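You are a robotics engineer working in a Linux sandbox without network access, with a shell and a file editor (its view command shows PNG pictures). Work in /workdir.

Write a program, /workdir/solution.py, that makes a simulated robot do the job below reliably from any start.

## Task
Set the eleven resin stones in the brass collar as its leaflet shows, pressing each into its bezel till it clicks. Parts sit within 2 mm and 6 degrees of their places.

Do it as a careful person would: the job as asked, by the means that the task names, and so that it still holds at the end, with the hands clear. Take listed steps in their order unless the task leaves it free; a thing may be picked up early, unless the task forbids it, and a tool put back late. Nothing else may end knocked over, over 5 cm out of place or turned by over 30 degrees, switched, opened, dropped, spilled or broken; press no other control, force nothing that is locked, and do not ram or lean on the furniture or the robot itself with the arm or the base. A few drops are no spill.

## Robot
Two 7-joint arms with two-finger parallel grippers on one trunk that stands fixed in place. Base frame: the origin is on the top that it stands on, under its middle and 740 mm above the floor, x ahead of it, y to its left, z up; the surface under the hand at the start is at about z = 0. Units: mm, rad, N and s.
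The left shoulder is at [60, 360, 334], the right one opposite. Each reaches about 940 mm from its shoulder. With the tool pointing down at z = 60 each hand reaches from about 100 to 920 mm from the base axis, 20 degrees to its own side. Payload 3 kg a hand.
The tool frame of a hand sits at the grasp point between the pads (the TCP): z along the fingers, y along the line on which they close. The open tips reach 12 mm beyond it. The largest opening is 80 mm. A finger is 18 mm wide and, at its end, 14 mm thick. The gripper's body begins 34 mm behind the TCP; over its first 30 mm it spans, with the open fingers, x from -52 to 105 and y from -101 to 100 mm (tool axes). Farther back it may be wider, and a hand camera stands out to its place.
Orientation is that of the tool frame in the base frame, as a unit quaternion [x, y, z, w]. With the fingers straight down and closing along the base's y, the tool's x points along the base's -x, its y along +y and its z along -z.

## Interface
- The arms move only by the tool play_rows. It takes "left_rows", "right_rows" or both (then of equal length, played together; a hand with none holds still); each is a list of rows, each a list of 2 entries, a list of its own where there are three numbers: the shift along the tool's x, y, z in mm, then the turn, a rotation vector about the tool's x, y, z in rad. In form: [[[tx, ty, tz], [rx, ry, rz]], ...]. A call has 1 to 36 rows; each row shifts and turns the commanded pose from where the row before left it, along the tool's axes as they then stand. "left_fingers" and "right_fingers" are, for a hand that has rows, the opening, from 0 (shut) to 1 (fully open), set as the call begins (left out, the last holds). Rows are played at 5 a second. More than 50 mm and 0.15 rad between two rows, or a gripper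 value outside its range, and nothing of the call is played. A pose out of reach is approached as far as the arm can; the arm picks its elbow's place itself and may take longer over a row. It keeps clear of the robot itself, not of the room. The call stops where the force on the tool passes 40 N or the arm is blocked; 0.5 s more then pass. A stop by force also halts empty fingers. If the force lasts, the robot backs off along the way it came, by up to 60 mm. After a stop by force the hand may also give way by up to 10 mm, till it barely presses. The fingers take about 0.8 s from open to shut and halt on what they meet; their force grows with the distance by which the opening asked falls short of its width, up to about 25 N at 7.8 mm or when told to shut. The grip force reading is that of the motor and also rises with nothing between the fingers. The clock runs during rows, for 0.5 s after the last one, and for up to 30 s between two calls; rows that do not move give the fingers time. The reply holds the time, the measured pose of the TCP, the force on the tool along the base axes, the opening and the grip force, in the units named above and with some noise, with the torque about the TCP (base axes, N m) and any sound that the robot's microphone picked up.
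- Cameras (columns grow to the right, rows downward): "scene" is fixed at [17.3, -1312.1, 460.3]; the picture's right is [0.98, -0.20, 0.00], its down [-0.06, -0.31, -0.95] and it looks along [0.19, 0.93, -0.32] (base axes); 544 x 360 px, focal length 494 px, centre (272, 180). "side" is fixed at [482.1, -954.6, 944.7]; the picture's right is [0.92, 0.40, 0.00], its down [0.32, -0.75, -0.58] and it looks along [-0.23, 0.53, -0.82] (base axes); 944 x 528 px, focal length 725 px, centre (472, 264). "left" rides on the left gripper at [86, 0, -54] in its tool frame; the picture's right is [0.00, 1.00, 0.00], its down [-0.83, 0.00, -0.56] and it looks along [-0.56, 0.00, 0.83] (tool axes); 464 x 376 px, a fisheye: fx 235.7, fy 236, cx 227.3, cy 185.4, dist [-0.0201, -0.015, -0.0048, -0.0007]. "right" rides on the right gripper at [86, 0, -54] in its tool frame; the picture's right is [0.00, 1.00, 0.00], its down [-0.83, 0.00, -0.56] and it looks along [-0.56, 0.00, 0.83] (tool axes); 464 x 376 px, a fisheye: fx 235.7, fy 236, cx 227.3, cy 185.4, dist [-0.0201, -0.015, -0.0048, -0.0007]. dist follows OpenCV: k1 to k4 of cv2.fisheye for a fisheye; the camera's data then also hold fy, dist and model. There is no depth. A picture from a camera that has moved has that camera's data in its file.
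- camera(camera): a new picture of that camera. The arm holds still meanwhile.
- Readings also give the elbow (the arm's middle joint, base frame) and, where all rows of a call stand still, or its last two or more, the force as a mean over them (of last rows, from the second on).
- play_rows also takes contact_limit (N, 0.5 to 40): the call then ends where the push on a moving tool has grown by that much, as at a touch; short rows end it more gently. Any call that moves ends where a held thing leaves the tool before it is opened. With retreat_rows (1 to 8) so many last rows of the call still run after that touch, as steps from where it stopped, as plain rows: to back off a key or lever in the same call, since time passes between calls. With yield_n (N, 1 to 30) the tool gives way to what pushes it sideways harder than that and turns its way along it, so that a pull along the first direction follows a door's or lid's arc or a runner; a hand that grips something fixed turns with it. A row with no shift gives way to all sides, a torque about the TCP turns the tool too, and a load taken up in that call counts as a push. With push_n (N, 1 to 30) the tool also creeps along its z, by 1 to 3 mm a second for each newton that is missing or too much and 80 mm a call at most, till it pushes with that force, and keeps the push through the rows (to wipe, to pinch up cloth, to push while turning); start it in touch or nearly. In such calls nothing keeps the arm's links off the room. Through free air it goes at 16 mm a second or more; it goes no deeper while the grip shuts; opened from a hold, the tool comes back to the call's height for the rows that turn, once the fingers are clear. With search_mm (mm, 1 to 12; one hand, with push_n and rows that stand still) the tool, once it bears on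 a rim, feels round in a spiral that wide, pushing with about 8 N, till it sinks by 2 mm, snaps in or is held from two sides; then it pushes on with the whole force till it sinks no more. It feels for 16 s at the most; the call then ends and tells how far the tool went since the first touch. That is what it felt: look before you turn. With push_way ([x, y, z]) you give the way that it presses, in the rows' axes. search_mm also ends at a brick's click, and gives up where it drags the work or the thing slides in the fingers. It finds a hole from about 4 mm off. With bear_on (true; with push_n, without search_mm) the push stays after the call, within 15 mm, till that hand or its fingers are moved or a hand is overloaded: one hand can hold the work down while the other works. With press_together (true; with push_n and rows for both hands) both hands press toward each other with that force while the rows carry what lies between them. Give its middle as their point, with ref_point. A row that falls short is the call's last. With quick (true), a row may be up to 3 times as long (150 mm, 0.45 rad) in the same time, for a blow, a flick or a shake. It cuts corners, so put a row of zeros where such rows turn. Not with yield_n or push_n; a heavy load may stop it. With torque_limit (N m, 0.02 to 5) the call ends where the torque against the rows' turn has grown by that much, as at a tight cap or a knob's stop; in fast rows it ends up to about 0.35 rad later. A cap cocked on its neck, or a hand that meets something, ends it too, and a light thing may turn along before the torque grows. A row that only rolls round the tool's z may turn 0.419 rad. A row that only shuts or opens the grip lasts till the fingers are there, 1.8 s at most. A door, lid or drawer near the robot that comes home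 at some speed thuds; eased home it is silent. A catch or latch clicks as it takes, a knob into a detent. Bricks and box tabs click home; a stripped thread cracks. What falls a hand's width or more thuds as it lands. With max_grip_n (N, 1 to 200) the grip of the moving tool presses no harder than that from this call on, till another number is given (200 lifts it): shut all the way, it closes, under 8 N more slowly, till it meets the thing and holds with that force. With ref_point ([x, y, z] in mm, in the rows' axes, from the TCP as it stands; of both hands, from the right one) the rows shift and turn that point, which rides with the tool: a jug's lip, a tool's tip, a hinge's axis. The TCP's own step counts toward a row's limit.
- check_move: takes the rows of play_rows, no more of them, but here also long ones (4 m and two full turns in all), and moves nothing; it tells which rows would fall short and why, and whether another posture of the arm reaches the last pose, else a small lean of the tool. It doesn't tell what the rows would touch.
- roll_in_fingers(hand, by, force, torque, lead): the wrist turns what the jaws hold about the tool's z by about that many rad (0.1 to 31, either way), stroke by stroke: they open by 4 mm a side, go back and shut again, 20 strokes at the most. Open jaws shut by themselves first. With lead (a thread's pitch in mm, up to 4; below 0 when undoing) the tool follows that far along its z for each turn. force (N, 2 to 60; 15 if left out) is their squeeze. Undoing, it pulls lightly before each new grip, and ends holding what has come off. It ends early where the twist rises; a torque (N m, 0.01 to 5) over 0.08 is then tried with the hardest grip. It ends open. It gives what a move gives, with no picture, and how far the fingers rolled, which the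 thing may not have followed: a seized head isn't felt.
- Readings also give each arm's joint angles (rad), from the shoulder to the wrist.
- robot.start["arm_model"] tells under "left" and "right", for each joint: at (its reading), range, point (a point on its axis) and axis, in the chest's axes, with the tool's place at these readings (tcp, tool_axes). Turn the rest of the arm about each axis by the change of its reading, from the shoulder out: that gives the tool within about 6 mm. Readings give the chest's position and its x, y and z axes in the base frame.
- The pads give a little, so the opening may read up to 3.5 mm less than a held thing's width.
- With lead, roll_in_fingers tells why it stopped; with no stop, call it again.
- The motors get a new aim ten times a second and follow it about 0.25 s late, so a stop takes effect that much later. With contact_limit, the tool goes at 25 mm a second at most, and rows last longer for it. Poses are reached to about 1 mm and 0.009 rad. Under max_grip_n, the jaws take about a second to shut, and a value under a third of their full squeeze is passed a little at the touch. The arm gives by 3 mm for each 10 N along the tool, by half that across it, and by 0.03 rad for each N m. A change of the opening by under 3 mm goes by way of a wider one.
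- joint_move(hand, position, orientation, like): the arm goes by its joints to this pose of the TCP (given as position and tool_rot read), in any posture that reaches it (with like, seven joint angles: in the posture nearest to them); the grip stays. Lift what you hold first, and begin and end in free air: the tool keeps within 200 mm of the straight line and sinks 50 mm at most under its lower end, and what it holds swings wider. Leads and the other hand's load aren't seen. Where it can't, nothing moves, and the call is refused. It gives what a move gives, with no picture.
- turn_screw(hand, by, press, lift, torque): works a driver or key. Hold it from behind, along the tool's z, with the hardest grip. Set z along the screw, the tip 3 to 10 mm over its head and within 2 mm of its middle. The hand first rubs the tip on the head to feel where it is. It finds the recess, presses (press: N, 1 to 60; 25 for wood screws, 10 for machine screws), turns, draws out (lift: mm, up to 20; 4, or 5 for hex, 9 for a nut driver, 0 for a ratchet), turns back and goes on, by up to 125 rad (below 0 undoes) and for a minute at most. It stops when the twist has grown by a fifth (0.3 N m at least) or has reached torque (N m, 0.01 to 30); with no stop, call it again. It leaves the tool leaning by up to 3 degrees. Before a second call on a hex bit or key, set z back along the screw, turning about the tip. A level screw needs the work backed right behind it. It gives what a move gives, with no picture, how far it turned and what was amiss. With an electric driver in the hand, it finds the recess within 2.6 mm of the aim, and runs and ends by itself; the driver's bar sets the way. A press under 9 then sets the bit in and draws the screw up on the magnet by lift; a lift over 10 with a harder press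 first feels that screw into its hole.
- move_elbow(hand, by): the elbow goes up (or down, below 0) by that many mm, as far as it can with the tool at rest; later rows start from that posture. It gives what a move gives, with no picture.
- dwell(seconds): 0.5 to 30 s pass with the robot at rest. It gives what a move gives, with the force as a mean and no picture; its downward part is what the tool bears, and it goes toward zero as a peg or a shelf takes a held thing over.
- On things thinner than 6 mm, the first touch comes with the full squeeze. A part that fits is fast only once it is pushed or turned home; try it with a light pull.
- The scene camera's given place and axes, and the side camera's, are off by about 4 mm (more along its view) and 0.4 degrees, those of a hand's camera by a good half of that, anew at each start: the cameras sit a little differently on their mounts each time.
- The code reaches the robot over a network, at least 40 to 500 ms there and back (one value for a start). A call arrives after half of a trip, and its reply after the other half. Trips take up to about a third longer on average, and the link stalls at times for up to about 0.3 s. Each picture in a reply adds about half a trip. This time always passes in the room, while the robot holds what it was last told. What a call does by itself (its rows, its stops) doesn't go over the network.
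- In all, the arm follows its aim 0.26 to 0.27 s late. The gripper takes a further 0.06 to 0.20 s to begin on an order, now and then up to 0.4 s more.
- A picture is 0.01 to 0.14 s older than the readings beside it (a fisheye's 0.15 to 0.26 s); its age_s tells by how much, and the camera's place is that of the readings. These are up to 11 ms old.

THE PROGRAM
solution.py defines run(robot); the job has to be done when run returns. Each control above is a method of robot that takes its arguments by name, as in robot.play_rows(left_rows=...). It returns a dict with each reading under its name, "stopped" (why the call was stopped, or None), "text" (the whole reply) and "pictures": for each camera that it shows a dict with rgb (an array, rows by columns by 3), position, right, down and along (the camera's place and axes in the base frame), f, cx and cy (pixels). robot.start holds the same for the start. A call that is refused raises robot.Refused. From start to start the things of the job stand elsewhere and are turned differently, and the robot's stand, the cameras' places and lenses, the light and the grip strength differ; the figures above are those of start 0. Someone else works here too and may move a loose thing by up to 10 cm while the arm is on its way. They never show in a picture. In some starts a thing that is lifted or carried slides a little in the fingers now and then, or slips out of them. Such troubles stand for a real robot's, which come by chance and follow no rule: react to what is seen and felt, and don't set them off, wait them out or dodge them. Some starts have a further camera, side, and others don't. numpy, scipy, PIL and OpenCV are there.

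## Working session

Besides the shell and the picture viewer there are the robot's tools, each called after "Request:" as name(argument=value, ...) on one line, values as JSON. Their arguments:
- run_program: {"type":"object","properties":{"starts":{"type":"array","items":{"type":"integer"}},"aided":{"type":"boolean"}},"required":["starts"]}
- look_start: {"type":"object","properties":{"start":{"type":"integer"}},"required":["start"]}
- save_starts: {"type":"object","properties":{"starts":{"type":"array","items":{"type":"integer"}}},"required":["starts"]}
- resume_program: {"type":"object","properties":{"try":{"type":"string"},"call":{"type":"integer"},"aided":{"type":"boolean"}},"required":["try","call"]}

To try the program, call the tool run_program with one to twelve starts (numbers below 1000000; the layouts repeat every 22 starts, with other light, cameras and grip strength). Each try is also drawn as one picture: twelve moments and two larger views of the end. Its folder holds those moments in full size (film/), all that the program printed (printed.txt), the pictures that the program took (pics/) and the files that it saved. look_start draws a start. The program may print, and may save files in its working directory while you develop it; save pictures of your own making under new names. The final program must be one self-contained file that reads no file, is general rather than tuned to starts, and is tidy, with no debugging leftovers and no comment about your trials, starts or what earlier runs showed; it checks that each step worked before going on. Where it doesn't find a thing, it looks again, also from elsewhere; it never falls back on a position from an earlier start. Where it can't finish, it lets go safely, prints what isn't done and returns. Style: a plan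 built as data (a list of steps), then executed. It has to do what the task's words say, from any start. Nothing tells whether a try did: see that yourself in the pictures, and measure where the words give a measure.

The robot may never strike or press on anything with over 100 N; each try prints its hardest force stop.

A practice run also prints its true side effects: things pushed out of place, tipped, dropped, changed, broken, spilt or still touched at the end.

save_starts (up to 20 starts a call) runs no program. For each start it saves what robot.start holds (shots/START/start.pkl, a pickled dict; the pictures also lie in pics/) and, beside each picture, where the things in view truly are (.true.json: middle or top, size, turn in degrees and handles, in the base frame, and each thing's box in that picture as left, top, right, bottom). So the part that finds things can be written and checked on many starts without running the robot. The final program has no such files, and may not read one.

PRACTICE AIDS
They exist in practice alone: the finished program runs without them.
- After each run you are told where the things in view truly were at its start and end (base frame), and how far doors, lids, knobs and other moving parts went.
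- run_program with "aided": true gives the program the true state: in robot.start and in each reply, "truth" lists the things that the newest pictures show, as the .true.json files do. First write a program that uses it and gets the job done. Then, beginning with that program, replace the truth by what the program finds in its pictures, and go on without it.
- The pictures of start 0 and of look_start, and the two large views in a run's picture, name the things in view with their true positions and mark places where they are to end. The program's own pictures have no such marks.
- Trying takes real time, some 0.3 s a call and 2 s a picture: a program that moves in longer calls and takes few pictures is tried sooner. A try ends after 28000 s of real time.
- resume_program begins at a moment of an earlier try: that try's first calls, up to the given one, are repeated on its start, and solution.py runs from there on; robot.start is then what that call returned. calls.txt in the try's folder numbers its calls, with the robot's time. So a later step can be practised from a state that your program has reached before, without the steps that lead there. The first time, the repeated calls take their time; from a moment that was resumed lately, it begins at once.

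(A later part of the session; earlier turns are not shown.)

```bash
cd /workdir; cat src/a_parts.py src/b_vision.py
```

```text
"""Set the eleven resin stones in the brass collar, in the order of its leaflet.

The right arm does the work and its hand camera does the looking. Lengths are in mm and angles
in degrees. A pose of the tool is (x, y, z, yaw, pitch, roll): all angles zero is fingers down,
closing along y, and pitch tilts the fingertips towards the side that carries the camera.
"""
import itertools
import re
from dataclasses import dataclass, replace
from functools import cache, cached_property

import cv2
import numpy as np
from scipy.ndimage import gaussian_filter1d, gaussian_laplace, map_coordinates
from scipy.optimize import least_squares
from scipy.spatial.transform import Rotation


class Setback(Exception):
    """A step did not go as intended."""


def wrap(angle, period=360.0):
    return (angle + period / 2) % period - period / 2


def heading(yaw):
    yaw = np.radians(yaw)
    return np.stack([np.cos(yaw), np.sin(yaw), 0 * yaw], axis=-1)


def spin(yaw):
    return np.array([heading(yaw), heading(yaw + 90), UP]).T


def length(vectors):
    return np.linalg.norm(vectors, axis=-1)


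def unit(vectors):
    return vectors / length(vectors)[..., None]


def at_height(points, z):
    return np.c_[points[:, :2], np.broadcast_to(z, len(points))]


UP = np.array([0.0, 0.0, 1.0])


# The stones and the collar ------------------------------------------------------------------

WALL = 8.0          # height of a stone's upright side
UPRIGHT, ON_SIDE, UPSIDE_DOWN = 0, 90, 180


@dataclass(frozen=True)
class Cut:
    """A kind of stone: half sizes a and b along its own x and y, no sides if it is domed."""
    name: str
    sides: int
    a: float
    b: float
    thickness: float
    hues: tuple         # the range of its hue
    tint: tuple         # weights of red, green and blue that set it off from other things
    lie: int = UPRIGHT  # its turn about its own x

    @cache
    def lying(self, lie):
        return replace(self, lie=lie)

    @property
    def oval(self):
        return self.a != self.b

    @property
    def period(self):
        """The turn that leaves the outline as it was, or None for a round stone."""
        if self.lie == ON_SIDE:
            return 360
        return 360 / self.sides if self.sides else 180 if self.oval else None

    @property
    def height(self):
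        return self.corners[:, 2].max()

    @property
    def least_relief(self):
        """The contrast, in per cent, that its facets or the highlight on its dome always give."""
        return 0.12 * self.sides if self.sides else 1.4

    def outline(self):
        if self.sides:
            turns = (np.arange(self.sides) + 0.5) * 360 / self.sides + 90 * (self.lie == ON_SIDE)
            return heading(turns) * self.a / np.cos(np.pi / self.sides)
        return heading(np.arange(0, 360, 12)) * [self.a, self.b, 0]

    @cached_property
    def corners(self):
        """Points that span the stone, taken from the spot on the ground under its middle."""
        slope = np.array([0, 0.4, 0.8, 1.45])
        layers = [(1, 0), (0.5, 1)] if self.sides else zip(np.cos(slope), np.sin(slope))
        layers = [(1, 0)] + [(scale, WALL + share * (self.thickness - WALL)) for scale, share in layers]
        points = np.vstack([at_height(scale * self.outline(), z - self.thickness / 2) for scale, z in layers])
        points = Rotation.from_euler("x", self.lie, degrees=True).apply(points)
        return points - points[:, 2].min() * UP

    @cached_property
    def crown(self):
        """The corners of the part that shows its colour: upright faces mostly mirror the ground."""
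        return at_height(self.corners, np.maximum(self.corners[:, 2], 0.55 * self.height))

    def width(self, yaw):
        """Width between fingers whose tool is turned by yaw against the stone."""
        return np.ptp(self.corners @ heading(yaw + 90))

    def rim(self, outside, count=30):
        """Points that far outside the outline, and the outward normals there."""
        if self.sides:
            reach = self.a * np.tan(np.pi / self.sides) * np.linspace(-0.7, 0.7, count // self.sides)
            turns = np.repeat(np.arange(self.sides) * 360 / self.sides, len(reach))
            normals = heading(turns)
            points = self.a * normals + np.tile(reach, self.sides)[:, None] * np.cross(UP, normals)
        else:
            points = self.outline()
            normals = unit(points / [self.a ** 2, self.b ** 2, 1])
        return points + outside * normals, normals


TEAL = Cut("teal", 0, 15.0, 11.0, 13.0, (160, 200), (-1.0, 0.5, 0.5))
ORANGE = Cut("orange", 4, 9.0, 9.0, 12.0, (14, 34), (1.0, -1.4, 0.4))
PURPLE = Cut("purple", 0, 11.5, 8.0, 13.0, (246, 310), (0.66, -1.1, 0.44))
RED = Cut("red", 0, 8.0, 8.0, 13.0, (-25, 14), (1.0, -1.2, 0.2))
BLUE = Cut("blue", 0, 10.5, 10.5, 13.0, (204, 244), (-0.5, -0.5, 1.0))
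GREEN = Cut("green", 6, 10.4, 10.4, 12.0, (90, 156), (-0.6, 1.0, -0.4))
CUTS = (TEAL, ORANGE, PURPLE, RED, BLUE, GREEN)


@dataclass(eq=False)
class Stone:
    cut: Cut
    foot: np.ndarray    # middle of its underside
    yaw: float
    match: float = 1.0  # how well its picture fits the cut, 0 to 1

    def corners(self):
        return self.cut.corners @ spin(self.yaw).T + self.foot

    def crown(self):
        return self.cut.crown @ spin(self.yaw).T + self.foot

    def among(self, others, within):
        """Whether one of the others is of the same cut and lies that near."""
        return any(other.cut.name == self.cut.name and length(other.foot - self.foot) < within
                   for other in others)


@dataclass(frozen=True)
class Bezel:
    cut: Cut
    x: float
    y: float

    def __str__(self):
        return ("middle " if self.y == 0 else "left " if self.y > 0 else "right ") + self.cut.name


# The collar's own frame: origin under the teal bezel at table height, x towards the clasp.
BEZELS = [Bezel(TEAL, 0.0, 0.0)] + [
    Bezel(cut, x, side * y)
    for cut, x, y in ((ORANGE, 10.15, 36.75), (PURPLE, 31.9, 65.65), (RED, 62.4, 81.8),
                      (BLUE, -32.1, 21.35), (GREEN, -10.8, 64.8))
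    for side in (1, -1)]
BOARD_TOP, SEAT, PLATE_TOP, RIM_TOP, PIN_TOP = 19.0, 23.0, 23.6, 26.3, 31.0
BOARD = (-69.5, 181.0, 125.0)                       # from x, to x, half width
OUTER_EDGE = (48.5, 100.9, 106.7)                   # ellipses: middle x, half length, half width
INNER_EDGE = (89.7, 70.0, 69.3)
PLATE_END = 81.0
NECK = np.array([67.0, 0.0, BOARD_TOP])             # bare board inside the collar
PINS = ((-55.0, 0.0), (-11.0, 88.7), (56.0, 107.7), (82.0, 88.0), (168.0, 0.0))
LEAFLET_FOOT, LEAFLET_SLOPE, LEAFLET_TOP = 187.0, 1.6, 270.0
BENCH_HALF_WIDTH, CLUTTER_TOP = 338.0, 55.0         # other people's things stand beyond the bench


def in_ellipse(x, y, ellipse, grow=0.0):
    middle, a, b = ellipse
    return np.hypot((x - middle) / (a + grow), y / (b + grow)) < 1


def on_plate(x, y):
    return in_ellipse(x, y, OUTER_EDGE) & ~in_ellipse(x, y, INNER_EDGE) & (x < PLATE_END)


def on_board(x, y, grow=0.0):
    return (x > BOARD[0] - grow) & (x < BOARD[1] + grow) & (np.abs(y) < BOARD[2] + grow)


def ground_height(x, y):
    """The height at which a loose stone rests there; it rides up on the edge of the plate."""
    ring = 6 * heading(np.arange(0, 360, 30))
    share = min(2 * on_plate(x + ring[:, 0], y + ring[:, 1]).mean(), 1)
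    return BOARD_TOP + share * (RIM_TOP - 1 - BOARD_TOP) if on_board(x, y, grow=3) else 0.0


def rim_lines():
    """Points along the tops of all the bezels' rims, and the normals there."""
    rims = [b.cut.rim(1.3 if b.cut.sides else 1.1) for b in BEZELS]
    points = np.vstack([rim + [b.x, b.y, RIM_TOP] for b, (rim, _) in zip(BEZELS, rims)])
    return points, np.vstack([normals for _, normals in rims])


def plate_lines():
    """Points along the two edges of the brass plate, and the normals that point off it."""
    points, normals = [], []
    for (middle, a, b), extent, sign in ((OUTER_EDGE, 103, 1), (INNER_EDGE, 74, -1)):
        ring = heading(180 + np.linspace(-extent, extent, 60))
        points.append(ring * [a, b, 0] + [middle, 0, PLATE_TOP])
        normals.append(sign * unit(ring * [b, a, 0]))
    return np.vstack(points), np.vstack(normals)


RIM_LINES, PLATE_LINES = rim_lines(), plate_lines()


@dataclass(frozen=True)
class Collar:
    origin: np.ndarray
    yaw: float

    def to_base(self, points):
        return np.asarray(points) @ spin(self.yaw).T + self.origin

    def to_own(self, points):
        return (np.asarray(points) - self.origin) @ spin(self.yaw)

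    def shifted(self, x, y, yaw):
        return Collar(self.origin + [x, y, 0], self.yaw + yaw)

    def seated(self, bezel):
        return Stone(bezel.cut, self.to_base([bezel.x, bezel.y, SEAT]), self.yaw)


# The hand -----------------------------------------------------------------------------------

TIP, PAD, FINGER, FULL_OPENING = 12.0, 9.0, 14.0, 80.0
LENS = np.array([86.0, 0.0, -54.0])


def axes_of(pose):
    return Rotation.from_euler("ZXY", pose[..., [3, 5, 4]] + [0, 0, 180], degrees=True).as_matrix()


def pose_of(position, quaternion):
    yaw, roll, pitch = Rotation.from_quat(quaternion).as_euler("ZXY", degrees=True)
    return np.r_[position, yaw, wrap(pitch - 180), roll]


def moved(pose, shift):
    return pose + np.r_[shift, 0, 0, 0]


def placing(in_tool, point, angles):
    """The pose with these angles that puts a point of the tool at a point of the room."""
    pose = np.insert(np.array(angles, float), [0, 0, 0], 0.0, axis=-1)
    pose[..., :3] = point - axes_of(pose) @ in_tool
    return pose


def shell(low, high, spacing):
    """Points over the faces of a box."""
    lines = [np.linspace(a, b, int(np.ceil((b - a) / spacing)) + 1) for a, b in zip(low, high)]
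    points = np.array(list(itertools.product(*lines)))
    return points[((points == low) | (points == high)).any(axis=1)]


def finger_points():
    """One shut finger: a straight tip, then a shank that slants outwards."""
    points = shell((-PAD, 0, -34), (PAD, FINGER, TIP), 4.6)
    points[:, 1] += np.clip(-6 - points[:, 2], 0, 20)
    return points


FINGER_POINTS = finger_points()
BODY_BOXES = (((-20, -101, -46), (20, 101, -34), 9), ((-31, -101, -90), (31, 101, -46), 14),
              ((-52, -17, -82), (-31, 17, -47), 9), ((-50, -50, -260), (50, 50, -110), 50))
CAMERA_POINTS = np.array([(x, y, z) for x, z in ((111, -66), (96, -49), (90, -84), (76, -69))
                          for y in (-12.5, 0, 12.5)])
BODY_POINTS = np.vstack([shell(*box) for box in BODY_BOXES] + [CAMERA_POINTS])
BODY_EDGES = np.vstack([shell(low, high, 36) for low, high, _ in BODY_BOXES[:3]] + [CAMERA_POINTS])


def fingers(opening):
    left = FINGER_POINTS + [0, opening / 2, 0]
    return left, left * [1, -1, 1]


# Looking ------------------------------------------------------------------------------------

class Shot:
    """A picture of the hand camera, with its colours balanced on the white body of the hand."""

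    def __init__(self, picture, pose, opening, mount):
        self.data = picture
        left, _, right = np.linalg.svd(np.array([picture[k] for k in ("right", "down", "along")]).T)
        self.given_axes = left @ right
        self.remount(mount)
        rgb = picture["rgb"].astype(np.float32)
        rows, columns = rgb.shape[:2]
        white = np.median(rgb[-20:, columns // 3:-columns // 3].reshape(-1, 3), axis=0) + 1
        self.rgb = rgb * np.clip(white.mean() / white, 0.9, 1.1).astype(np.float32)
        self.light = 255 * (self.rgb / 255) ** 2.2
        smooth = cv2.GaussianBlur(self.rgb, (0, 0), 0.7)
        self.hue = wrap(cv2.cvtColor(smooth, cv2.COLOR_RGB2HSV)[..., 0] - 150) + 150
        self.saturation = np.ptp(smooth, axis=2) / (smooth.max(axis=2) + 8)
        self.shares = smooth / (smooth.sum(axis=2, keepdims=True) + 15)
        self.free = self.unhidden(pose, opening)

    def remount(self, mount):
        """Correct the camera's place by a shift and a rotation vector in its own axes."""
        self.origin = np.array(self.data["position"]) + self.given_axes @ mount[:3]
        self.axes = self.given_axes @ Rotation.from_rotvec(mount[3:], degrees=True).as_matrix()

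    def bent(self, angle):
        return angle * np.polyval(np.r_[self.data["dist"][::-1], 1], angle ** 2)

    def project(self, points):
        local = (points - self.origin) @ self.axes
        radius = np.hypot(local[..., 0], local[..., 1]) + 1e-9
        scale = self.bent(np.minimum(np.arctan2(radius, local[..., 2]), 1.4)) / radius
        data = self.data
        return local[..., :2] * scale[..., None] * [data["f"], data["fy"]] + [data["cx"], data["cy"]]

    def locate(self, pixel, z):
        """The point at height z that shows at this pixel."""
        data = self.data
        offset = (pixel - [data["cx"], data["cy"]]) / [data["f"], data["fy"]]
        radius, angles = np.hypot(*offset) + 1e-9, np.linspace(0, 1.4, 400)
        angle = np.interp(radius, self.bent(angles), angles)
        ray = self.axes @ np.r_[offset / radius * np.sin(angle), np.cos(angle)]
        return self.origin + ray * (z - self.origin[2]) / min(ray[2], -0.05)

    def unhidden(self, pose, opening):
        """Mask of the pixels that show the room, not the hand or the lens's black border."""
        mask = np.zeros(self.hue.shape, np.uint8)
        cv2.circle(mask, (int(self.data["cx"]), int(self.data["cy"])), int(0.97 * self.data["f"]), 1, -1)
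        for part in (*fingers(opening), shell((-31, -101, -60), (31, 101, -34), 20)):
            pixels = self.project(part @ axes_of(pose).T + pose[:3])
            cv2.fillConvexPoly(mask, cv2.convexHull(pixels.astype(np.int32)), 0)
        return cv2.erode(mask, np.ones((9, 9), np.uint8), borderValue=0)

    def shows(self, pixels):
        return self.sample(self.free, pixels, order=0) > 0

    def faces(self, stone, obliquity=0.8):
        """Whether the picture shows all of the stone, and steeply enough to be trusted."""
        x, y, z = self.origin - stone.foot
        return np.hypot(x, y) < obliquity * z and self.shows(self.project(stone.corners())).mean() > 0.8

    def covers(self, stone, pixel, slack=3):
        """Whether the stone shows within slack of that pixel."""
        hull = cv2.convexHull(self.project(stone.corners()).astype(np.float32))
        return cv2.pointPolygonTest(hull, pixel.tolist(), True) > -slack

    @staticmethod
    def sample(image, pixels, order=1):
        return map_coordinates(image, [pixels[..., 1], pixels[..., 0]], order=order)

    def profiles(self, image, pixels, normals, reach):
        """The image's values along lines through the pixels, and the distances along them."""
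        steps = np.arange(-reach, reach + 0.1, 0.25)
        return self.sample(image, pixels[:, None] + steps[:, None] * normals[:, None]), steps


def half_level(profiles):
    """Where each profile falls from its first level to its last, in pixels from its middle."""
    first, last = profiles[:, :3].mean(axis=1), profiles[:, -3:].mean(axis=1)
    share = np.clip((profiles - last[:, None]) / (first - last + 1e-6)[:, None], 0, 1)
    return (share.sum(axis=1) - profiles.shape[1] / 2) * 0.25, first, last


def spot_collar(shot):
    """A rough place of the collar from the shape of its brass plate, or None."""
    cell, half = 3.0, 42
    cells = np.arange(-170, 171) * cell
    x, y = np.meshgrid(cells + shot.origin[0], cells + shot.origin[1], indexing="ij")
    pixels = shot.project(np.dstack([x, y, np.full_like(x, PLATE_TOP)]))
    hue, saturation = shot.sample(shot.hue, pixels, 0), shot.sample(shot.saturation, pixels)
    brass = (hue > 38) & (hue < 62) & (saturation > 0.42)
    bright = shot.sample(shot.rgb[..., 0], pixels)
    dark = (saturation < 0.25) & (bright < 100) & shot.shows(pixels)
    evidence = (brass * 1.0 - dark).astype(np.float32)
    u, v = np.meshgrid(*[np.arange(-half, half + 1) * cell] * 2, indexing="ij")
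    best = (0.45, None)
    for yaw in range(-180, 180, 4):
        own = np.dstack([u, v, 0 * u]) @ spin(yaw) + [OUTER_EDGE[0], 0, 0]
        plate = on_plate(own[..., 0], own[..., 1])
        ground = in_ellipse(own[..., 0], own[..., 1], OUTER_EDGE, 14) & ~plate
        pattern = (plate / plate.sum() - ground / ground.sum()).astype(np.float32) / 2
        scores = cv2.matchTemplate(evidence, pattern, cv2.TM_CCORR)
        i, j = np.unravel_index(scores.argmax(), scores.shape)
        if scores[i, j] > best[0]:
            middle = np.array([x[i + half, 0], y[0, j + half], 0])
            best = (scores[i, j], Collar(middle - OUTER_EDGE[0] * heading(yaw), yaw))
    return best[1]


def trace_collar(shot, collar, reach):
    """Find the collar's lines within reach (pixels) of where they should be.

    Returns the points of the collar that were seen, their pixels and the lines' normals there.
    """
    found = []
    for lines in (RIM_LINES, PLATE_LINES):
        own, outward = lines
        points = collar.to_base(own)
        pixels = shot.project(points)
        along = shot.project(collar.to_base(own + 0.1 * np.cross(UP, outward))) - pixels
        normals = unit(along[:, ::-1] * [-1, 1])
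        if lines is RIM_LINES:
            values, steps = shot.profiles(1 - shot.saturation, pixels, normals, reach + 2)
            base = np.maximum(values[:, :3].mean(axis=1), values[:, -3:].mean(axis=1))
            rise = values.max(axis=1) - base
            weights = np.clip(values - (base + 0.35 * rise)[:, None], 0, None)
            offsets = weights @ steps / (weights.sum(axis=1) + 1e-9)
            good = (base < 0.65) & (rise > 0.1)
        else:
            offsets, brass, board = half_level(shot.profiles(shot.rgb[..., 0], pixels, normals, reach + 2)[0])
            side_hidden = ((shot.origin - points) * (outward @ spin(collar.yaw).T)).sum(axis=1) < 10
            good = (brass > 1.5 * board) & side_hidden
        good &= shot.shows(pixels)
        found.append((own[good], (pixels + offsets[:, None] * normals)[good], normals[good]))
    return [np.vstack(part) for part in zip(*found)]


def fit_collar(shots, collar, reaches, mount=None):
    """Refine the collar's place and, if one is given, the camera's mount.

    Returns both, and the number of traced points in each picture that agree with the fit.
    """
    def apply(change):
        if mount is not None:
            for shot in shots:
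                shot.remount(mount + change[3:])
        return collar.shifted(*change[:3])

    def misses(change):
        trial = apply(change)
        parts = [((shot.project(trial.to_base(own)) - pixels) * normals).sum(axis=1)
                 for shot, (own, pixels, normals) in zip(shots, traces)]
        return np.concatenate(parts + [0.1 * change])

    change = np.zeros(3 if mount is None else 9)
    for reach in reaches:
        traces = [trace_collar(shot, apply(change), reach) for shot in shots]
        change = least_squares(misses, change, loss="soft_l1", f_scale=0.3).x
    agreeing = (np.abs(misses(change)[:-len(change)]) < 0.7).sum() / len(shots)
    return apply(change), None if mount is None else mount + change[3:], agreeing


def silhouette(pixels, count=48):
    """Points spread round the hull of the pixels, as weights of them, and their normals."""
    hull = cv2.convexHull(pixels.astype(np.float32), returnPoints=False).ravel()
    sides = pixels[np.roll(hull, -1)] - pixels[hull]
    ends = np.r_[0, np.cumsum(np.linalg.norm(sides, axis=1))]
    place = np.interp((np.arange(count) + 0.5) / count * ends[-1], ends, np.arange(len(ends)))
    side, weights = place.astype(int), np.zeros((count, len(pixels)))
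    weights[np.arange(count), hull[side]] = 1 - place % 1
    weights[np.arange(count), np.roll(hull, -1)[side]] += place % 1
    return weights, unit(sides[side, ::-1] * [1, -1])


def fit_stone(shot, stone, reaches=(3, 2, 2), slide=None):
    """Refine a stone's place and turn on its outline in the picture; its height is kept.

    A stone between the pads can only move along slide, and only its two free ends count.
    """
    corners = stone.cut.crown if slide is None else stone.cut.corners
    mix = np.array(stone.cut.tint, np.float32)
    tint, tinge = shot.light @ mix, shot.rgb @ mix / (shot.rgb.sum(axis=2) + 15)

    def changed(change):
        if slide is not None:
            return Stone(stone.cut, stone.foot + change[0] * slide, stone.yaw)
        return Stone(stone.cut, stone.foot + [*change[:2], 0], stone.yaw + change[2])

    def pixels_at(change):
        trial = changed(change)
        return shot.project(corners @ spin(trial.yaw).T + trial.foot)

    def misses(change):
        gaps = ((weights @ pixels_at(change) - edges) * normals).sum(axis=1) + change[3]
        return np.r_[gaps[sharp], change * [0.01, 0.01, 0.02, 0.1]]

    change = np.zeros(4)
    for reach in reaches:
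        weights, normals = silhouette(pixels_at(change))
        if slide is not None:
            weights, normals = (part[np.abs(normals[:, 1]) > 0.75] for part in (weights, normals))
        expected = weights @ pixels_at(change) + change[3] * normals
        values, steps = shot.profiles(tint, expected, normals, reach + 3)
        shares, _ = shot.profiles(tinge, expected, normals, reach + 3)
        fall = -gaussian_filter1d(shares, 3, axis=1, order=1)[:, 12:-12]
        steepest = fall.argmax(axis=1) + 12
        window = np.take_along_axis(values, steepest[:, None] + np.arange(-11, 12), axis=1)
        edges = expected + (steps[steepest] + half_level(window)[0])[:, None] * normals
        sharp = fall.max(axis=1) > 0.004
        change = least_squares(misses, change, loss="cauchy", f_scale=0.4).x
    return replace(changed(change), match=(np.abs(misses(change)[:-4]) < 0.8).sum() / len(sharp))


def patches(shot, cut):
    """The hulls of the picture's patches of that stone's colour, at a weak and a strong level."""
    tinge = (shot.shares @ cut.tint) * (shot.hue > cut.hues[0]) * (shot.hue < cut.hues[1])
    for level in (0.08, 0.125):
        mask = (tinge > level).astype(np.uint8)
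        for operation in (cv2.MORPH_CLOSE, cv2.MORPH_OPEN):
            mask = cv2.morphologyEx(mask, operation, np.ones((3, 3), np.uint8))
        contours, _ = cv2.findContours(mask, cv2.RETR_EXTERNAL, cv2.CHAIN_APPROX_NONE)
        yield from (cv2.convexHull(c)[:, 0].astype(np.float32) for c in contours if cv2.contourArea(c) > 15)


def stone_from_patch(shot, cut, hull, floor):
    """The stone, lying at that height, that would give this patch; None if the size is wrong."""
    moments = cv2.moments(hull)
    middle = np.array([moments["m10"], moments["m01"]]) / moments["m00"]
    foot = shot.locate(middle, floor + 0.62 * cut.height) - 0.62 * cut.height * UP
    ways = heading(np.arange(0, 360, 10))[:, :2].T
    guesses = [Stone(cut, foot, yaw) for yaw in np.arange(0, cut.period or 1, 7.5)]

    def unlikeness(stone):
        excess = (shot.project(stone.crown()) @ ways).max(axis=0) - (hull @ ways).max(axis=0)
        return np.std(excess + np.roll(excess, 18))

    guess = min(guesses, key=unlikeness)
    area = cv2.contourArea(cv2.convexHull(shot.project(guess.crown()).astype(np.float32)))
    if not 0.45 < moments["m00"] / area < 1.8:
        return None
    turns = (0, 180) if cut.lie == ON_SIDE else (0,)
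    fits = [fit_stone(shot, replace(guess, yaw=guess.yaw + turn)) for turn in turns]
    return max(fits, key=lambda stone: stone.match)


def relief(shot, stone):
    """The contrast of facets and highlights on a stone's top, in per cent; its underside has none."""
    cut, grey = stone.cut, shot.rgb.mean(axis=2)
    rings = np.vstack([scale * cut.rim(0)[0] for scale in np.linspace(0.1, 0.6 if cut.sides else 0.72, 12)])
    pixels = shot.project(at_height(rings, cut.thickness) @ spin(stone.yaw).T + stone.foot)
    bends = shot.sample(gaussian_laplace(grey, 1.1), pixels)
    glints = np.clip(np.median(bends) - bends, 0, None)
    return 100 * np.sqrt(np.mean(glints ** 2)) / (shot.sample(grey, pixels).mean() + 10)


def likeliest_stone(shot, cut, hull, floor):
    """The stone that gives this patch: lying flat, unless it clearly fits better on its side."""
    stone = stone_from_patch(shot, cut, hull, floor)
    match = stone.match if stone else 0.0
    toppled = stone_from_patch(shot, cut.lying(ON_SIDE), hull, floor) if match < 0.85 else None
    if toppled and toppled.match > max(0.6, match + 0.12):
        return toppled
    return stone if match > 0.4 else None


def way_up(shot, stone):
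    """The same stone, but upside down if a close picture from above shows its plain underside."""
    close = shot.faces(stone, obliquity=0.45) and length(shot.origin - stone.foot) < 175
    clear = close and stone.cut.lie == UPRIGHT and stone.match > 0.7
    if clear and relief(shot, stone) < stone.cut.least_relief:
        return fit_stone(shot, replace(stone, cut=stone.cut.lying(UPSIDE_DOWN)))
    return stone


def find_stones(shot, collar, known=()):
    """The stones on and round the board that this picture shows, other than the known ones."""
    def place(pixel, floor):
        return collar.to_own(shot.locate(pixel, collar.origin[2] + floor + 6))[:2]

    stones = []
    for cut in CUTS:
        for hull in patches(shot, cut):
            middle = hull.mean(axis=0)
            settled = [*known, *(stone for stone in stones if stone.match > 0.85)]
            if any(stone.cut.name == cut.name and shot.covers(stone, middle) for stone in settled):
                continue
            floor = ground_height(*place(middle, 0.0))
            if floor:
                floor = max(ground_height(*place(middle, PLATE_TOP)), BOARD_TOP)
            x, y = place(middle, floor)
            if -280 < x < LEAFLET_FOOT + 15 and abs(y) < BENCH_HALF_WIDTH + 5:
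                stone = likeliest_stone(shot, cut, hull, collar.origin[2] + floor)
                stones += [stone] if stone else []
    stones.sort(key=lambda stone: -stone.match)
    return [stone for k, stone in enumerate(stones) if not stone.among(stones[:k], 12)]
```

```bash
cd /workdir; cat src/c_plan.py src/d_arm.py
```

```text
# Room for the hand --------------------------------------------------------------------------

SHOULDER = np.array([60.0, -360.0, 334.0])
MOST_TWIST = 108.0
LEAST_SPAN = ((45, 58), (215.0, 233.0))             # shoulder to wrist, by twist: the wrist bulges on one side
COLUMNS = (((66.0, -354.0), 99.0), ((0.0, 0.0), 80.0))      # keep-outs: arm's foot, camera pole
FINGER_LEEWAY = 8.0                                 # the fingers may come this much closer to them
MARGINS = (4, 2, 1, 0)
CARRY_HEIGHT = 50.0                                 # of the fingertips on their way
TIPPED = 49.0                                       # the pitch to which the hand turns a stone over
OVERHEAD = 160.0                                    # height of the camera for a look from above


def bearing_of(point):
    return np.degrees(np.arctan2(point[..., 1] - SHOULDER[1], point[..., 0] - SHOULDER[0]))


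def twist_of(pose):
    """The tool's yaw against the direction in which the arm points."""
    return wrap(pose[..., 3] - bearing_of(pose))


def line(start, end, step):
    """Poses from start to end, at most step apart, turning the way that the wrist allows."""
    change = end - start
    change[3] = bearing_of(end) + twist_of(end) - bearing_of(start) - twist_of(start)
    count = int(max(length(change[:3]) / step, np.abs(change[3:]).sum() / 8)) + 1
    return start + np.linspace(0, 1, count + 1)[:, None] * change


def chain(poses, step):
    return np.vstack([poses[0]] + [line(a, b, step)[1:] for a, b in zip(poses, poses[1:])])


def carried(points, poses):
    """Points of the tool's frame in the base frame, for each of the poses."""
    return points @ axes_of(poses).transpose(0, 2, 1) + poses[:, None, :3]


def wrist_spans(poses):
    """Distances from the shoulder to the wrist joint, with the elbow up."""
    along = axes_of(poses)[:, :, 2]
    flange = poses[:, :3] - 207 * along - SHOULDER
    wrist = flange - 88 * heading(bearing_of(poses))
    for _ in range(4):
        span, way = length(wrist)[:, None], unit(wrist)
        bend = np.arccos(np.clip((span ** 2 + 393 ** 2 - 327 ** 2) / (2 * 393 * span), -1, 1)) + 0.21
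        forearm = way * np.cos(bend) - unit(UP - way * way[:, 2:]) * np.sin(bend)
        wrist = flange - 88 * unit(forearm - along * (forearm * along).sum(axis=1)[:, None])
    return length(wrist)


def leeway(poses, opening):
    """How far each pose is from the limits of the robot itself."""
    tips = [(x, side * (opening / 2 + FINGER), TIP) for x in (-PAD, PAD) for side in (-1, 1)]
    twists = twist_of(poses)
    rooms = [wrist_spans(poses) - np.interp(twists, *LEAST_SPAN), MOST_TWIST - np.abs(twists)]
    for own, extra in ((np.array(tips), FINGER_LEEWAY), (BODY_EDGES, 0.0)):
        points = carried(own, poses)[..., :2]
        rooms += [length(points - centre).min(axis=1) - radius + extra for centre, radius in COLUMNS]
    return np.min(rooms, axis=0)


class Terrain:
    """A height map, in the collar's frame, of all that the hand has to keep clear of."""
    CORNER, SIZE = np.array([-330, -520]), (760, 1040)

    def __init__(self, collar, stones):
        self.collar, self.stones = collar, stones
        x, y = np.ogrid[tuple(slice(c, c + n) for c, n in zip(self.CORNER, self.SIZE))]
        heights = np.zeros(self.SIZE)
        heights[(np.abs(x - 133) < 14) & (np.abs(y) < 148)] = 7             # the board's brackets
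        heights[on_board(x, y)] = BOARD_TOP
        heights[in_ellipse(x, y, INNER_EDGE, 9) & ~in_ellipse(x, y, INNER_EDGE)] = PLATE_TOP
        heights[on_plate(x, y)] = RIM_TOP
        for pin_x, pin_y in PINS:
            heights[np.hypot(x - pin_x, np.abs(y) - pin_y) < 2.6] = PIN_TOP
        heights = np.maximum(heights, CLUTTER_TOP * (np.abs(y) > BENCH_HALF_WIDTH))
        heights = np.maximum(heights, np.minimum((x - LEAFLET_FOOT) * LEAFLET_SLOPE, LEAFLET_TOP))
        heights = heights.astype(np.float32)
        for stone in stones:
            corners = collar.to_own(stone.corners())
            cells = np.round(corners[:, 1::-1] - self.CORNER[::-1]).astype(np.int32)
            for level in corners[:, 2].max() - np.array([5.1, 3.4, 1.7]):
                cv2.fillConvexPoly(heights, cv2.convexHull(cells[corners[:, 2] > level]), level + 1.7)
        self.grown = {m: cv2.dilate(heights, cv2.getStructuringElement(cv2.MORPH_ELLIPSE, (2 * m + 1,) * 2))
                      for m in (*MARGINS, 7)}

    def gap(self, points, margin):
        """Least height of the points over the map, with everything on it widened by margin."""
        own = self.collar.to_own(points)
        cells = np.clip(np.round(own[..., :2] - self.CORNER).astype(int), 0, np.subtract(self.SIZE, 1))
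        return (own[..., 2] - self.grown[margin][cells[..., 0], cells[..., 1]]).min(axis=-1)

    def admitted(self, poses, opening, margin, load=None, least_leeway=None):
        """At which of the poses there is room for the hand and its load (in the tool's frame)."""
        good = leeway(poses, opening) > (margin if least_leeway is None else least_leeway)
        parts = [(np.vstack(fingers(opening)), margin, 0.3),
                 (BODY_POINTS, 7 if margin > 2 else 4, 1.5 + margin / 2)]
        for own, widening, least in parts + ([] if load is None else [(load, margin // 2, -0.6)]):
            chosen = np.flatnonzero(good)
            for first in range(0, len(chosen), 500):
                batch = chosen[first:first + 500]
                good[batch] = self.gap(carried(own, poses[batch]), widening) > least
        return good

    def admits(self, poses, *args, **options):
        return self.admitted(np.atleast_2d(poses), *args, **options).all()

    def gates(self, pose, opening, load):
        """The pose itself, and poses nearby by way of which the hand can leave it."""
        steps = ((0, 25), (35, 10), (-50, 20), (60, 0), (80, 30), (-100, 40))
        gates = [moved(pose, out * heading(bearing_of(pose)) + up * UP) for out, up in steps]
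        righted = np.r_[gates[0][:4], 25, 0]
        least = min(leeway(pose[None], opening)[0] - 2, -4)
        return [pose] + [gate for gate in (*gates, righted)
                         if self.admits(line(pose, gate, 8)[1:], opening, 0, load, least_leeway=least)]

    def routes(self, start, end, opening, load):
        """Ways between two poses above the work, the shortest first."""
        firsts, lasts = self.gates(start, opening, load), self.gates(end, opening, load)
        hubs = [[]] + [[np.r_[SHOULDER[:2] + 275 * heading(b)[:2], 95, b, 30, 0]] for b in (-30, 0, 30, 60)]
        ways = [[a, *hub, b] for a in firsts for hub in hubs for b in lasts]
        for way in sorted(ways, key=lambda w: length(np.diff([start, *w, end], axis=0)[:, :3]).sum()):
            if all(self.admits(line(a, b, 8)[1:], opening, 4, load) for a, b in zip(way, way[1:])):
                yield [*way, end]


# Ways to meet a stone -----------------------------------------------------------------------

def slant(pose, lean):
    """The shift that lifts the hand by 1 mm, along its own axis (lean 1) or upright (lean 0)."""
    along = axes_of(pose)[:, 2]
    return UP + lean * along * [1, 1, 0] / along[2]


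class Approach:
    def raised(self, stone, rise):
        pose = self.pose(stone)
        return pose + np.multiply.outer(rise, np.r_[slant(pose, self.lean), 0, 0, 0])

    def descent(self, stone, collar):
        """Poses from the height at which the hand travels down to the stone."""
        top = max(collar.origin[2] + CARRY_HEIGHT - stone.foot[2] - self.height, 20)
        return self.raised(stone, np.array([top] + [r for r in (31, 22, 15, 9, 4, self.lowest) if r < top]))


@dataclass(frozen=True)
class Grip(Approach):
    turn: float             # the tool's yaw against the stone's
    pitch: float
    lean: float = 1.0
    play: float = 4.0       # between each open finger and the stone
    height: float = 3.8     # of the pads' lower corner over the stone's foot
    lowest: float = 0.0     # the hand may stay this far above its pose
    least_margin: int = 2

    def opening(self, stone):
        return stone.cut.width(self.turn) + 2 * self.play

    def pose(self, stone):
        """The pads' lower corners go just behind the stone's middle, or ahead of it to turn it over."""
        yaw, pitch = stone.yaw + self.turn, np.radians(self.pitch)
        edge, lead = (PAD, -5.5) if pitch < 0 else (-PAD, min(PAD, 1.1 / np.tan(pitch + 0.01)))
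        corner = stone.foot + self.height * UP + lead * heading(yaw)
        return placing([edge, 0, TIP], corner, (yaw, self.pitch, 0))

    def work(self, stone):
        return [self.pose(stone)]

    def load(self, stone):
        """The stone's corners in the tool's frame, once it is held."""
        pose = self.pose(stone)
        return (stone.corners() - pose[:3]) @ axes_of(pose)

    def fits(self, stone, terrain, margin):
        """Whether there is room on the whole way down, with open fingers and with the stone."""
        poses, opening = self.descent(stone, terrain.collar), self.opening(stone)
        shut = opening - 2 * self.play
        return (terrain.admits(poses, opening, margin) and terrain.admits(poses[-1], shut, margin)
                and terrain.admits(poses[:-1], shut, margin, self.load(stone)))


@dataclass(frozen=True, eq=False)
class Drag(Approach):
    """The corner of one open finger bears on the stone's top and slides it along."""
    offset: np.ndarray      # the tool's pose, its position taken from the stone's foot
    shift: np.ndarray
    height: float
    lean: float
    lowest = 0.0
    least_margin = 1

    def opening(self, stone):
        return FULL_OPENING

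    def pose(self, stone):
        return moved(self.offset, stone.foot)

    def work(self, stone):
        return [moved(self.pose(stone), shift - 2 * UP) for shift in (0, self.shift)]

    def fits(self, stone, terrain, margin):
        poses = self.descent(stone, terrain.collar)
        poses = np.vstack([line(pose, moved(pose, self.shift), 6) for pose in poses])
        return terrain.admits(poses, FULL_OPENING, margin, least_leeway=-4)


def square_turns(cut):
    """The tool's yaws against a stone at which the pads lie flat on its sides."""
    if cut.period is None:
        return np.arange(-180.0, 180.0, 10.0)
    return wrap(np.arange(0, 360, cut.period) + (90 if cut.sides else 0))


def ranked(grips, stone, terrain, margins):
    """The grips that fit, the handiest and roomiest first."""
    poses = np.array([grip.raised(stone, grip.lowest) for grip in grips])
    hopeful = terrain.admitted(poses, min(grip.opening(stone) for grip in grips), min(margins))
    options = [(abs(grip.pitch - 25) / 5 + (twist / 45) ** 2 + 1 - grip.lean + 10 / (margin + 1), k, margin)
               for k, (grip, twist) in enumerate(zip(grips, twist_of(poses))) if hopeful[k]
               for margin in margins]
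    for _, k, margin in sorted(options):
        if hopeful[k] and grips[k].fits(stone, terrain, margin):
            hopeful[k] = False
            yield grips[k]


def setting_grip(target, terrain, pitch):
    """The best way to bring a stone, held at that pitch, down into its bezel, or None."""
    grips = [Grip(turn, pitch, lean=0.0, play=1.5, lowest=1.5) for turn in square_turns(target.cut)]
    return next(ranked(grips, target, terrain, MARGINS), None)


def direct_grips(stone, target, terrain, margins=(4, 2)):
    """Grips from which the stone can go straight into its bezel."""
    grips = [Grip(turn, pitch, lean) for turn in square_turns(stone.cut)
             for pitch in (25, 30, 35) for lean in (1.0, 0.0)]
    settable = cache(lambda pitch: setting_grip(target, terrain, pitch))
    if stone.cut.lie == UPRIGHT and not on_plate(*terrain.collar.to_own(stone.foot)[:2]):
        yield from (grip for grip in ranked(grips, stone, terrain, margins) if settable(grip.pitch))


def rough_grips(stone, terrain, tight=True):
    """Any grips that get the stone off an awkward place; on the board they may be high ones."""
    either_way = stone.cut.oval or stone.cut.lie == ON_SIDE
    turns = np.arange(-180.0, 180.0, 90.0) if either_way else square_turns(stone.cut)
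    kinds = [(3.0, 3.0, (4, 2) if tight else (4,))]         # play, height, margins
    if tight and on_board(*terrain.collar.to_own(stone.foot)[:2]):
        kinds += [(3.0, 5.5, (4, 2)), (2.0, 6.5, (1,))]
    for play, height, margins in kinds:
        grips = [Grip(turn, pitch, lean, play, height, least_margin=min(2, *margins)) for turn in turns
                 for pitch in (0, 10, 20, 25, 30, 35, 40, 44) for lean in (1.0, 0.0)]
        yield from ranked(grips, stone, terrain, margins)


def tipping_grips(stone, terrain, margins=(4, 2)):
    """Grips that turn a stone from its side onto its foot, or from its top onto its side."""
    if stone.cut.lie == UPRIGHT:
        return ()
    if stone.cut.lie == ON_SIDE:
        return ranked([Grip(90.0, -10, lean=0.0, height=3.0)], stone, terrain, margins)
    turns = (-90, 90) if stone.cut.oval else square_turns(stone.cut)
    grips = ranked([Grip(turn, -32, lean=0.0, height=2.0) for turn in turns], stone, terrain, margins)
    return (grip for grip in grips if abs(twist_of(grip.pose(stone))) > 50)    # else the wrist is at its end


def open_spots(collar):
    """Places on the mat beside the board, where the hand has room to turn any way."""
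    return collar.to_base([(x, side * y, 0) for x in range(-20, 81, 20) for y in range(165, 270, 20)
                           for side in (-1, 1)])


def resting_places(cut, grip, near, terrain):
    """Where near that point, and how turned, a stone held by that grip can be put down."""
    def awkwardness(spot):
        crowding = sum(max(0, 70 - length(spot - other.foot)) for other in terrain.stones)
        return length(spot - near) / 10 + crowding

    for spot in sorted(open_spots(terrain.collar), key=awkwardness):
        for twist in sorted(range(-80, 81, 20), key=abs):
            placed = Stone(cut, spot, bearing_of(spot) + twist - grip.turn)
            if grip.fits(placed, terrain, 4):
                yield placed


def bearing_down(poses, terrain):
    """Those of the poses that leave room for the open hand when it sinks under its own push."""
    return poses[terrain.admitted(moved(poses, -2.5 * UP), FULL_OPENING, 2, least_leeway=-3)]


def fingertip_poses(stone, terrain):
    """Poses that put the corner of one open finger on the stone's top, the best first."""
    outward = heading(bearing_of(stone.foot))
    angles = np.array(list(itertools.product(
        np.arange(-100, 101, 5) + bearing_of(stone.foot), np.arange(10, 58, 2.5), range(-15, 16, 3))))
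    poses, costs = [], []
    for side, (inset, off_top) in itertools.product((-1, 1), ((3, 0), (0, 0), (0, 0.25 * stone.cut.b))):
        top = stone.foot + stone.cut.height * UP + off_top * outward
        corner = [-PAD, side * (FULL_OPENING / 2 + FINGER - inset), TIP]
        trials = bearing_down(placing(corner, top, angles), terrain)
        tilts = np.abs(trials[:, 5]) / 8 + np.abs(trials[:, 4] - 30) / 20
        poses.extend(trials)
        costs.extend(off_top - inset + tilts - np.minimum(leeway(trials, FULL_OPENING), 8))
    return np.array(poses)[np.argsort(costs)][::1 + len(poses) // 250]


def slides(stone, poses, terrain):
    """The shifts that are free for the stone, those of the poses that can follow, and the cost."""
    def snags(shift, margin):
        return (terrain.gap((outline + shift)[:, None], margin) < 0).sum()

    outline = at_height(silhouette(stone.corners()[:, :2], 36)[0] @ stone.corners(), stone.foot[2] + 2)
    hemmed_in = on_board(*terrain.collar.to_own(stone.foot)[:2])
    for way in heading(np.arange(0, 360, 15)):
        able, worst = poses, 0
        for distance in range(4, 161, 4):
            shift = distance * way
            worst = max(worst, snags(shift, 0 if hemmed_in or distance <= 8 else 4))
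            if not len(able) or worst > snags(0, 0) + 4 * hemmed_in:
                break
            if distance % 8 == 0:
                able = moved(bearing_down(moved(able, shift), terrain), -shift)
            if distance % 16 == 0 and len(able):
                yield shift, able, distance + 15 * worst


def drags(stone, terrain):
    """Drags that end where the stone can be gripped, then those that bring it nearer to that."""
    def ways(shift, poses):
        options = (Drag(moved(pose, -stone.foot), shift, stone.cut.height, lean)
                   for pose in poses[:12] for lean in (1.0, 0.0))
        return itertools.islice((drag for drag in options if drag.fits(stone, terrain, 2)), 3)

    def remoteness(slide):
        return length(open_spots(terrain.collar) - stone.foot - slide[0]).min()

    free = sorted(slides(stone, fingertip_poses(stone, terrain), terrain), key=lambda slide: slide[2])
    for shift, poses, _ in free:
        if any(rough_grips(replace(stone, foot=stone.foot + shift), terrain, tight=False)):
            yield from ways(shift, poses)
    for shift, poses, _ in sorted(free, key=remoteness):
        yield from ways(shift, poses)


def viewpoints(point, terrain):
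    """Poses that give a close look at a point."""
    for distance, pitch, twist in itertools.product((55, 85, 120, 170), (25, 35, 45), (0, -30, 30, -70, 70)):
        pose = placing([0, 0, distance], point + 19 * UP, (bearing_of(point) + twist, pitch, 0))
        if terrain.admits(pose, FULL_OPENING, 4, least_leeway=10):
            yield pose


def overhead_views(point, twist, opening, terrain):
    """Poses that put the camera straight above a point, with that twist if there is room."""
    lens = np.r_[point[:2], terrain.collar.origin[2] + OVERHEAD]
    for pitch, turn in itertools.product((25, 35), (twist, 0, -45, 45, -90, 90)):
        pose = placing(LENS, lens, (bearing_of(point) + np.clip(turn, -90, 90), pitch, 0))
        if terrain.admits(pose, opening, 4):
            yield pose


# The arm ------------------------------------------------------------------------------------

REST = [[0.0, 0.0, 0.0], [0.0, 0.0, 0.0]]
MOST_ROWS = 36


def rows_along(poses):
    back = axes_of(poses[:-1]).transpose(0, 2, 1)
    shifts = back @ np.diff(poses[:, :3], axis=0)[..., None]
    turns = Rotation.from_matrix(back @ axes_of(poses[1:])).as_rotvec()
    return np.stack([shifts[..., 0], turns], axis=1).tolist()


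class Arm:
    """The right arm. Every move is reckoned from the pose that was last measured."""

    def __init__(self, robot):
        self.robot, self.reading = robot, dict(robot.start)
        self.mount = np.zeros(6)
        self.sounds = []            # of stones that click in ("snap") or come free ("pop")

    @property
    def pose(self):
        return pose_of(self.reading["right_position"], self.reading["right_tool_rot"])

    @property
    def gap(self):
        return self.reading["right_finger_gap"]

    @property
    def swivel(self):
        """The turn of the upper arm about itself, in rad; zero with the elbow on top."""
        return self.reading["right_joint angles"][2]

    def note(self, reply):
        """Keep a reply's readings; returns why the call was stopped, if it was."""
        self.reading.update(reply)
        self.sounds += re.findall("snap|pop", str(reply.get("heard")))
        return reply.get("stopped")

    def play(self, rows, opening=None, **options):
        if opening is not None:
            options["right_fingers"] = float(np.clip(opening / FULL_OPENING, 0, 1))
        for first in range(0, len(rows), MOST_ROWS):
            stop = self.note(self.robot.play_rows(right_rows=rows[first:first + MOST_ROWS], **options))
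            if stop:
                return stop
        return None

    def reaches(self, *poses):
        rows = rows_along(chain([self.pose, *poses], 45))
        coarse = rows if len(rows) <= MOST_ROWS else rows_along(np.array([self.pose, *poses]))
        self.note(self.robot.check_move(right_rows=coarse))
        return "fall short" not in self.reading["text"]

    def go(self, *poses, step=35.0, opening=None):
        """Move through free air."""
        stop = self.play(rows_along(chain([self.pose, *poses], step)) + [REST], opening)
        miss = length(self.pose[:3] - poses[-1][:3])
        if stop or miss > 10:
            raise Setback(stop or f"the arm stopped {miss:.0f} mm short")
        if length(self.reading["right_wrist_force"]) > 10:
            raise Setback("the hand has met something")

    def go_by_joints(self, pose, like):
        position, orientation = pose[:3].tolist(), Rotation.from_matrix(axes_of(pose)).as_quat().tolist()
        self.note(self.robot.joint_move(hand="right", position=position, orientation=orientation, like=like))
        if length(self.pose[:3] - pose[:3]) > 10:
            raise Setback("the arm did not get to its usual posture")

    def move_elbow(self, by):
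        self.note(self.robot.move_elbow(hand="right", by=by))

    def settle(self, pose, tolerance=0.8):
        """Work off the small error that friction leaves."""
        for _ in range(4):
            miss = pose - self.pose
            if np.abs(miss[:3]).max() < tolerance and np.abs(wrap(miss[3:])).max() < 2 * tolerance:
                return
            self.go(pose)

    def feel(self, pose, limit=4.0, step=0.8):
        """Creep towards a pose; True if the hand touched something on the way."""
        return bool(self.play(rows_along(line(self.pose, pose, step)) + [REST], contact_limit=limit))

    def push(self, force, rows=(REST,) * 4, **options):
        """Bear straight down through the rows."""
        way = -UP @ axes_of(self.pose)
        return self.play(list(rows), push_n=force, push_way=way.tolist(), **options)

    def slide(self, shift, force):
        """Move slowly sideways while bearing down, for as long as the hand keeps its height."""
        self.push(force)
        for pose in line(self.pose, moved(self.pose, shift), 11)[1:]:
            rows = rows_along(line(self.pose, np.r_[pose[:2], self.pose[2], pose[3:]], 1.3))
            if self.push(force, rows) or self.pose[2] < pose[2] - 2:
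                return

    def weight(self):
        """What the hand bears, in N."""
        self.note(self.robot.dwell(seconds=3))
        return -self.reading["right_mean force"][2]

    def set_fingers(self, opening):
        self.play([REST] * 4, opening)

    def shot(self):
        self.play([REST])
        self.note(self.robot.camera(camera="right"))
        return Shot(self.reading["pictures"]["right"], self.pose, self.gap, self.mount)

    def park_left(self, *points):
        pose = pose_of(self.reading["left_position"], self.reading["left_tool_rot"])
        for point in points:
            count = int(length(point - pose[:3]) / 40) + 1
            shift = (point - pose[:3]) @ axes_of(pose) / count
            self.note(self.robot.play_rows(left_rows=[[shift.tolist(), REST[1]]] * count))
            pose[:3] = point
```

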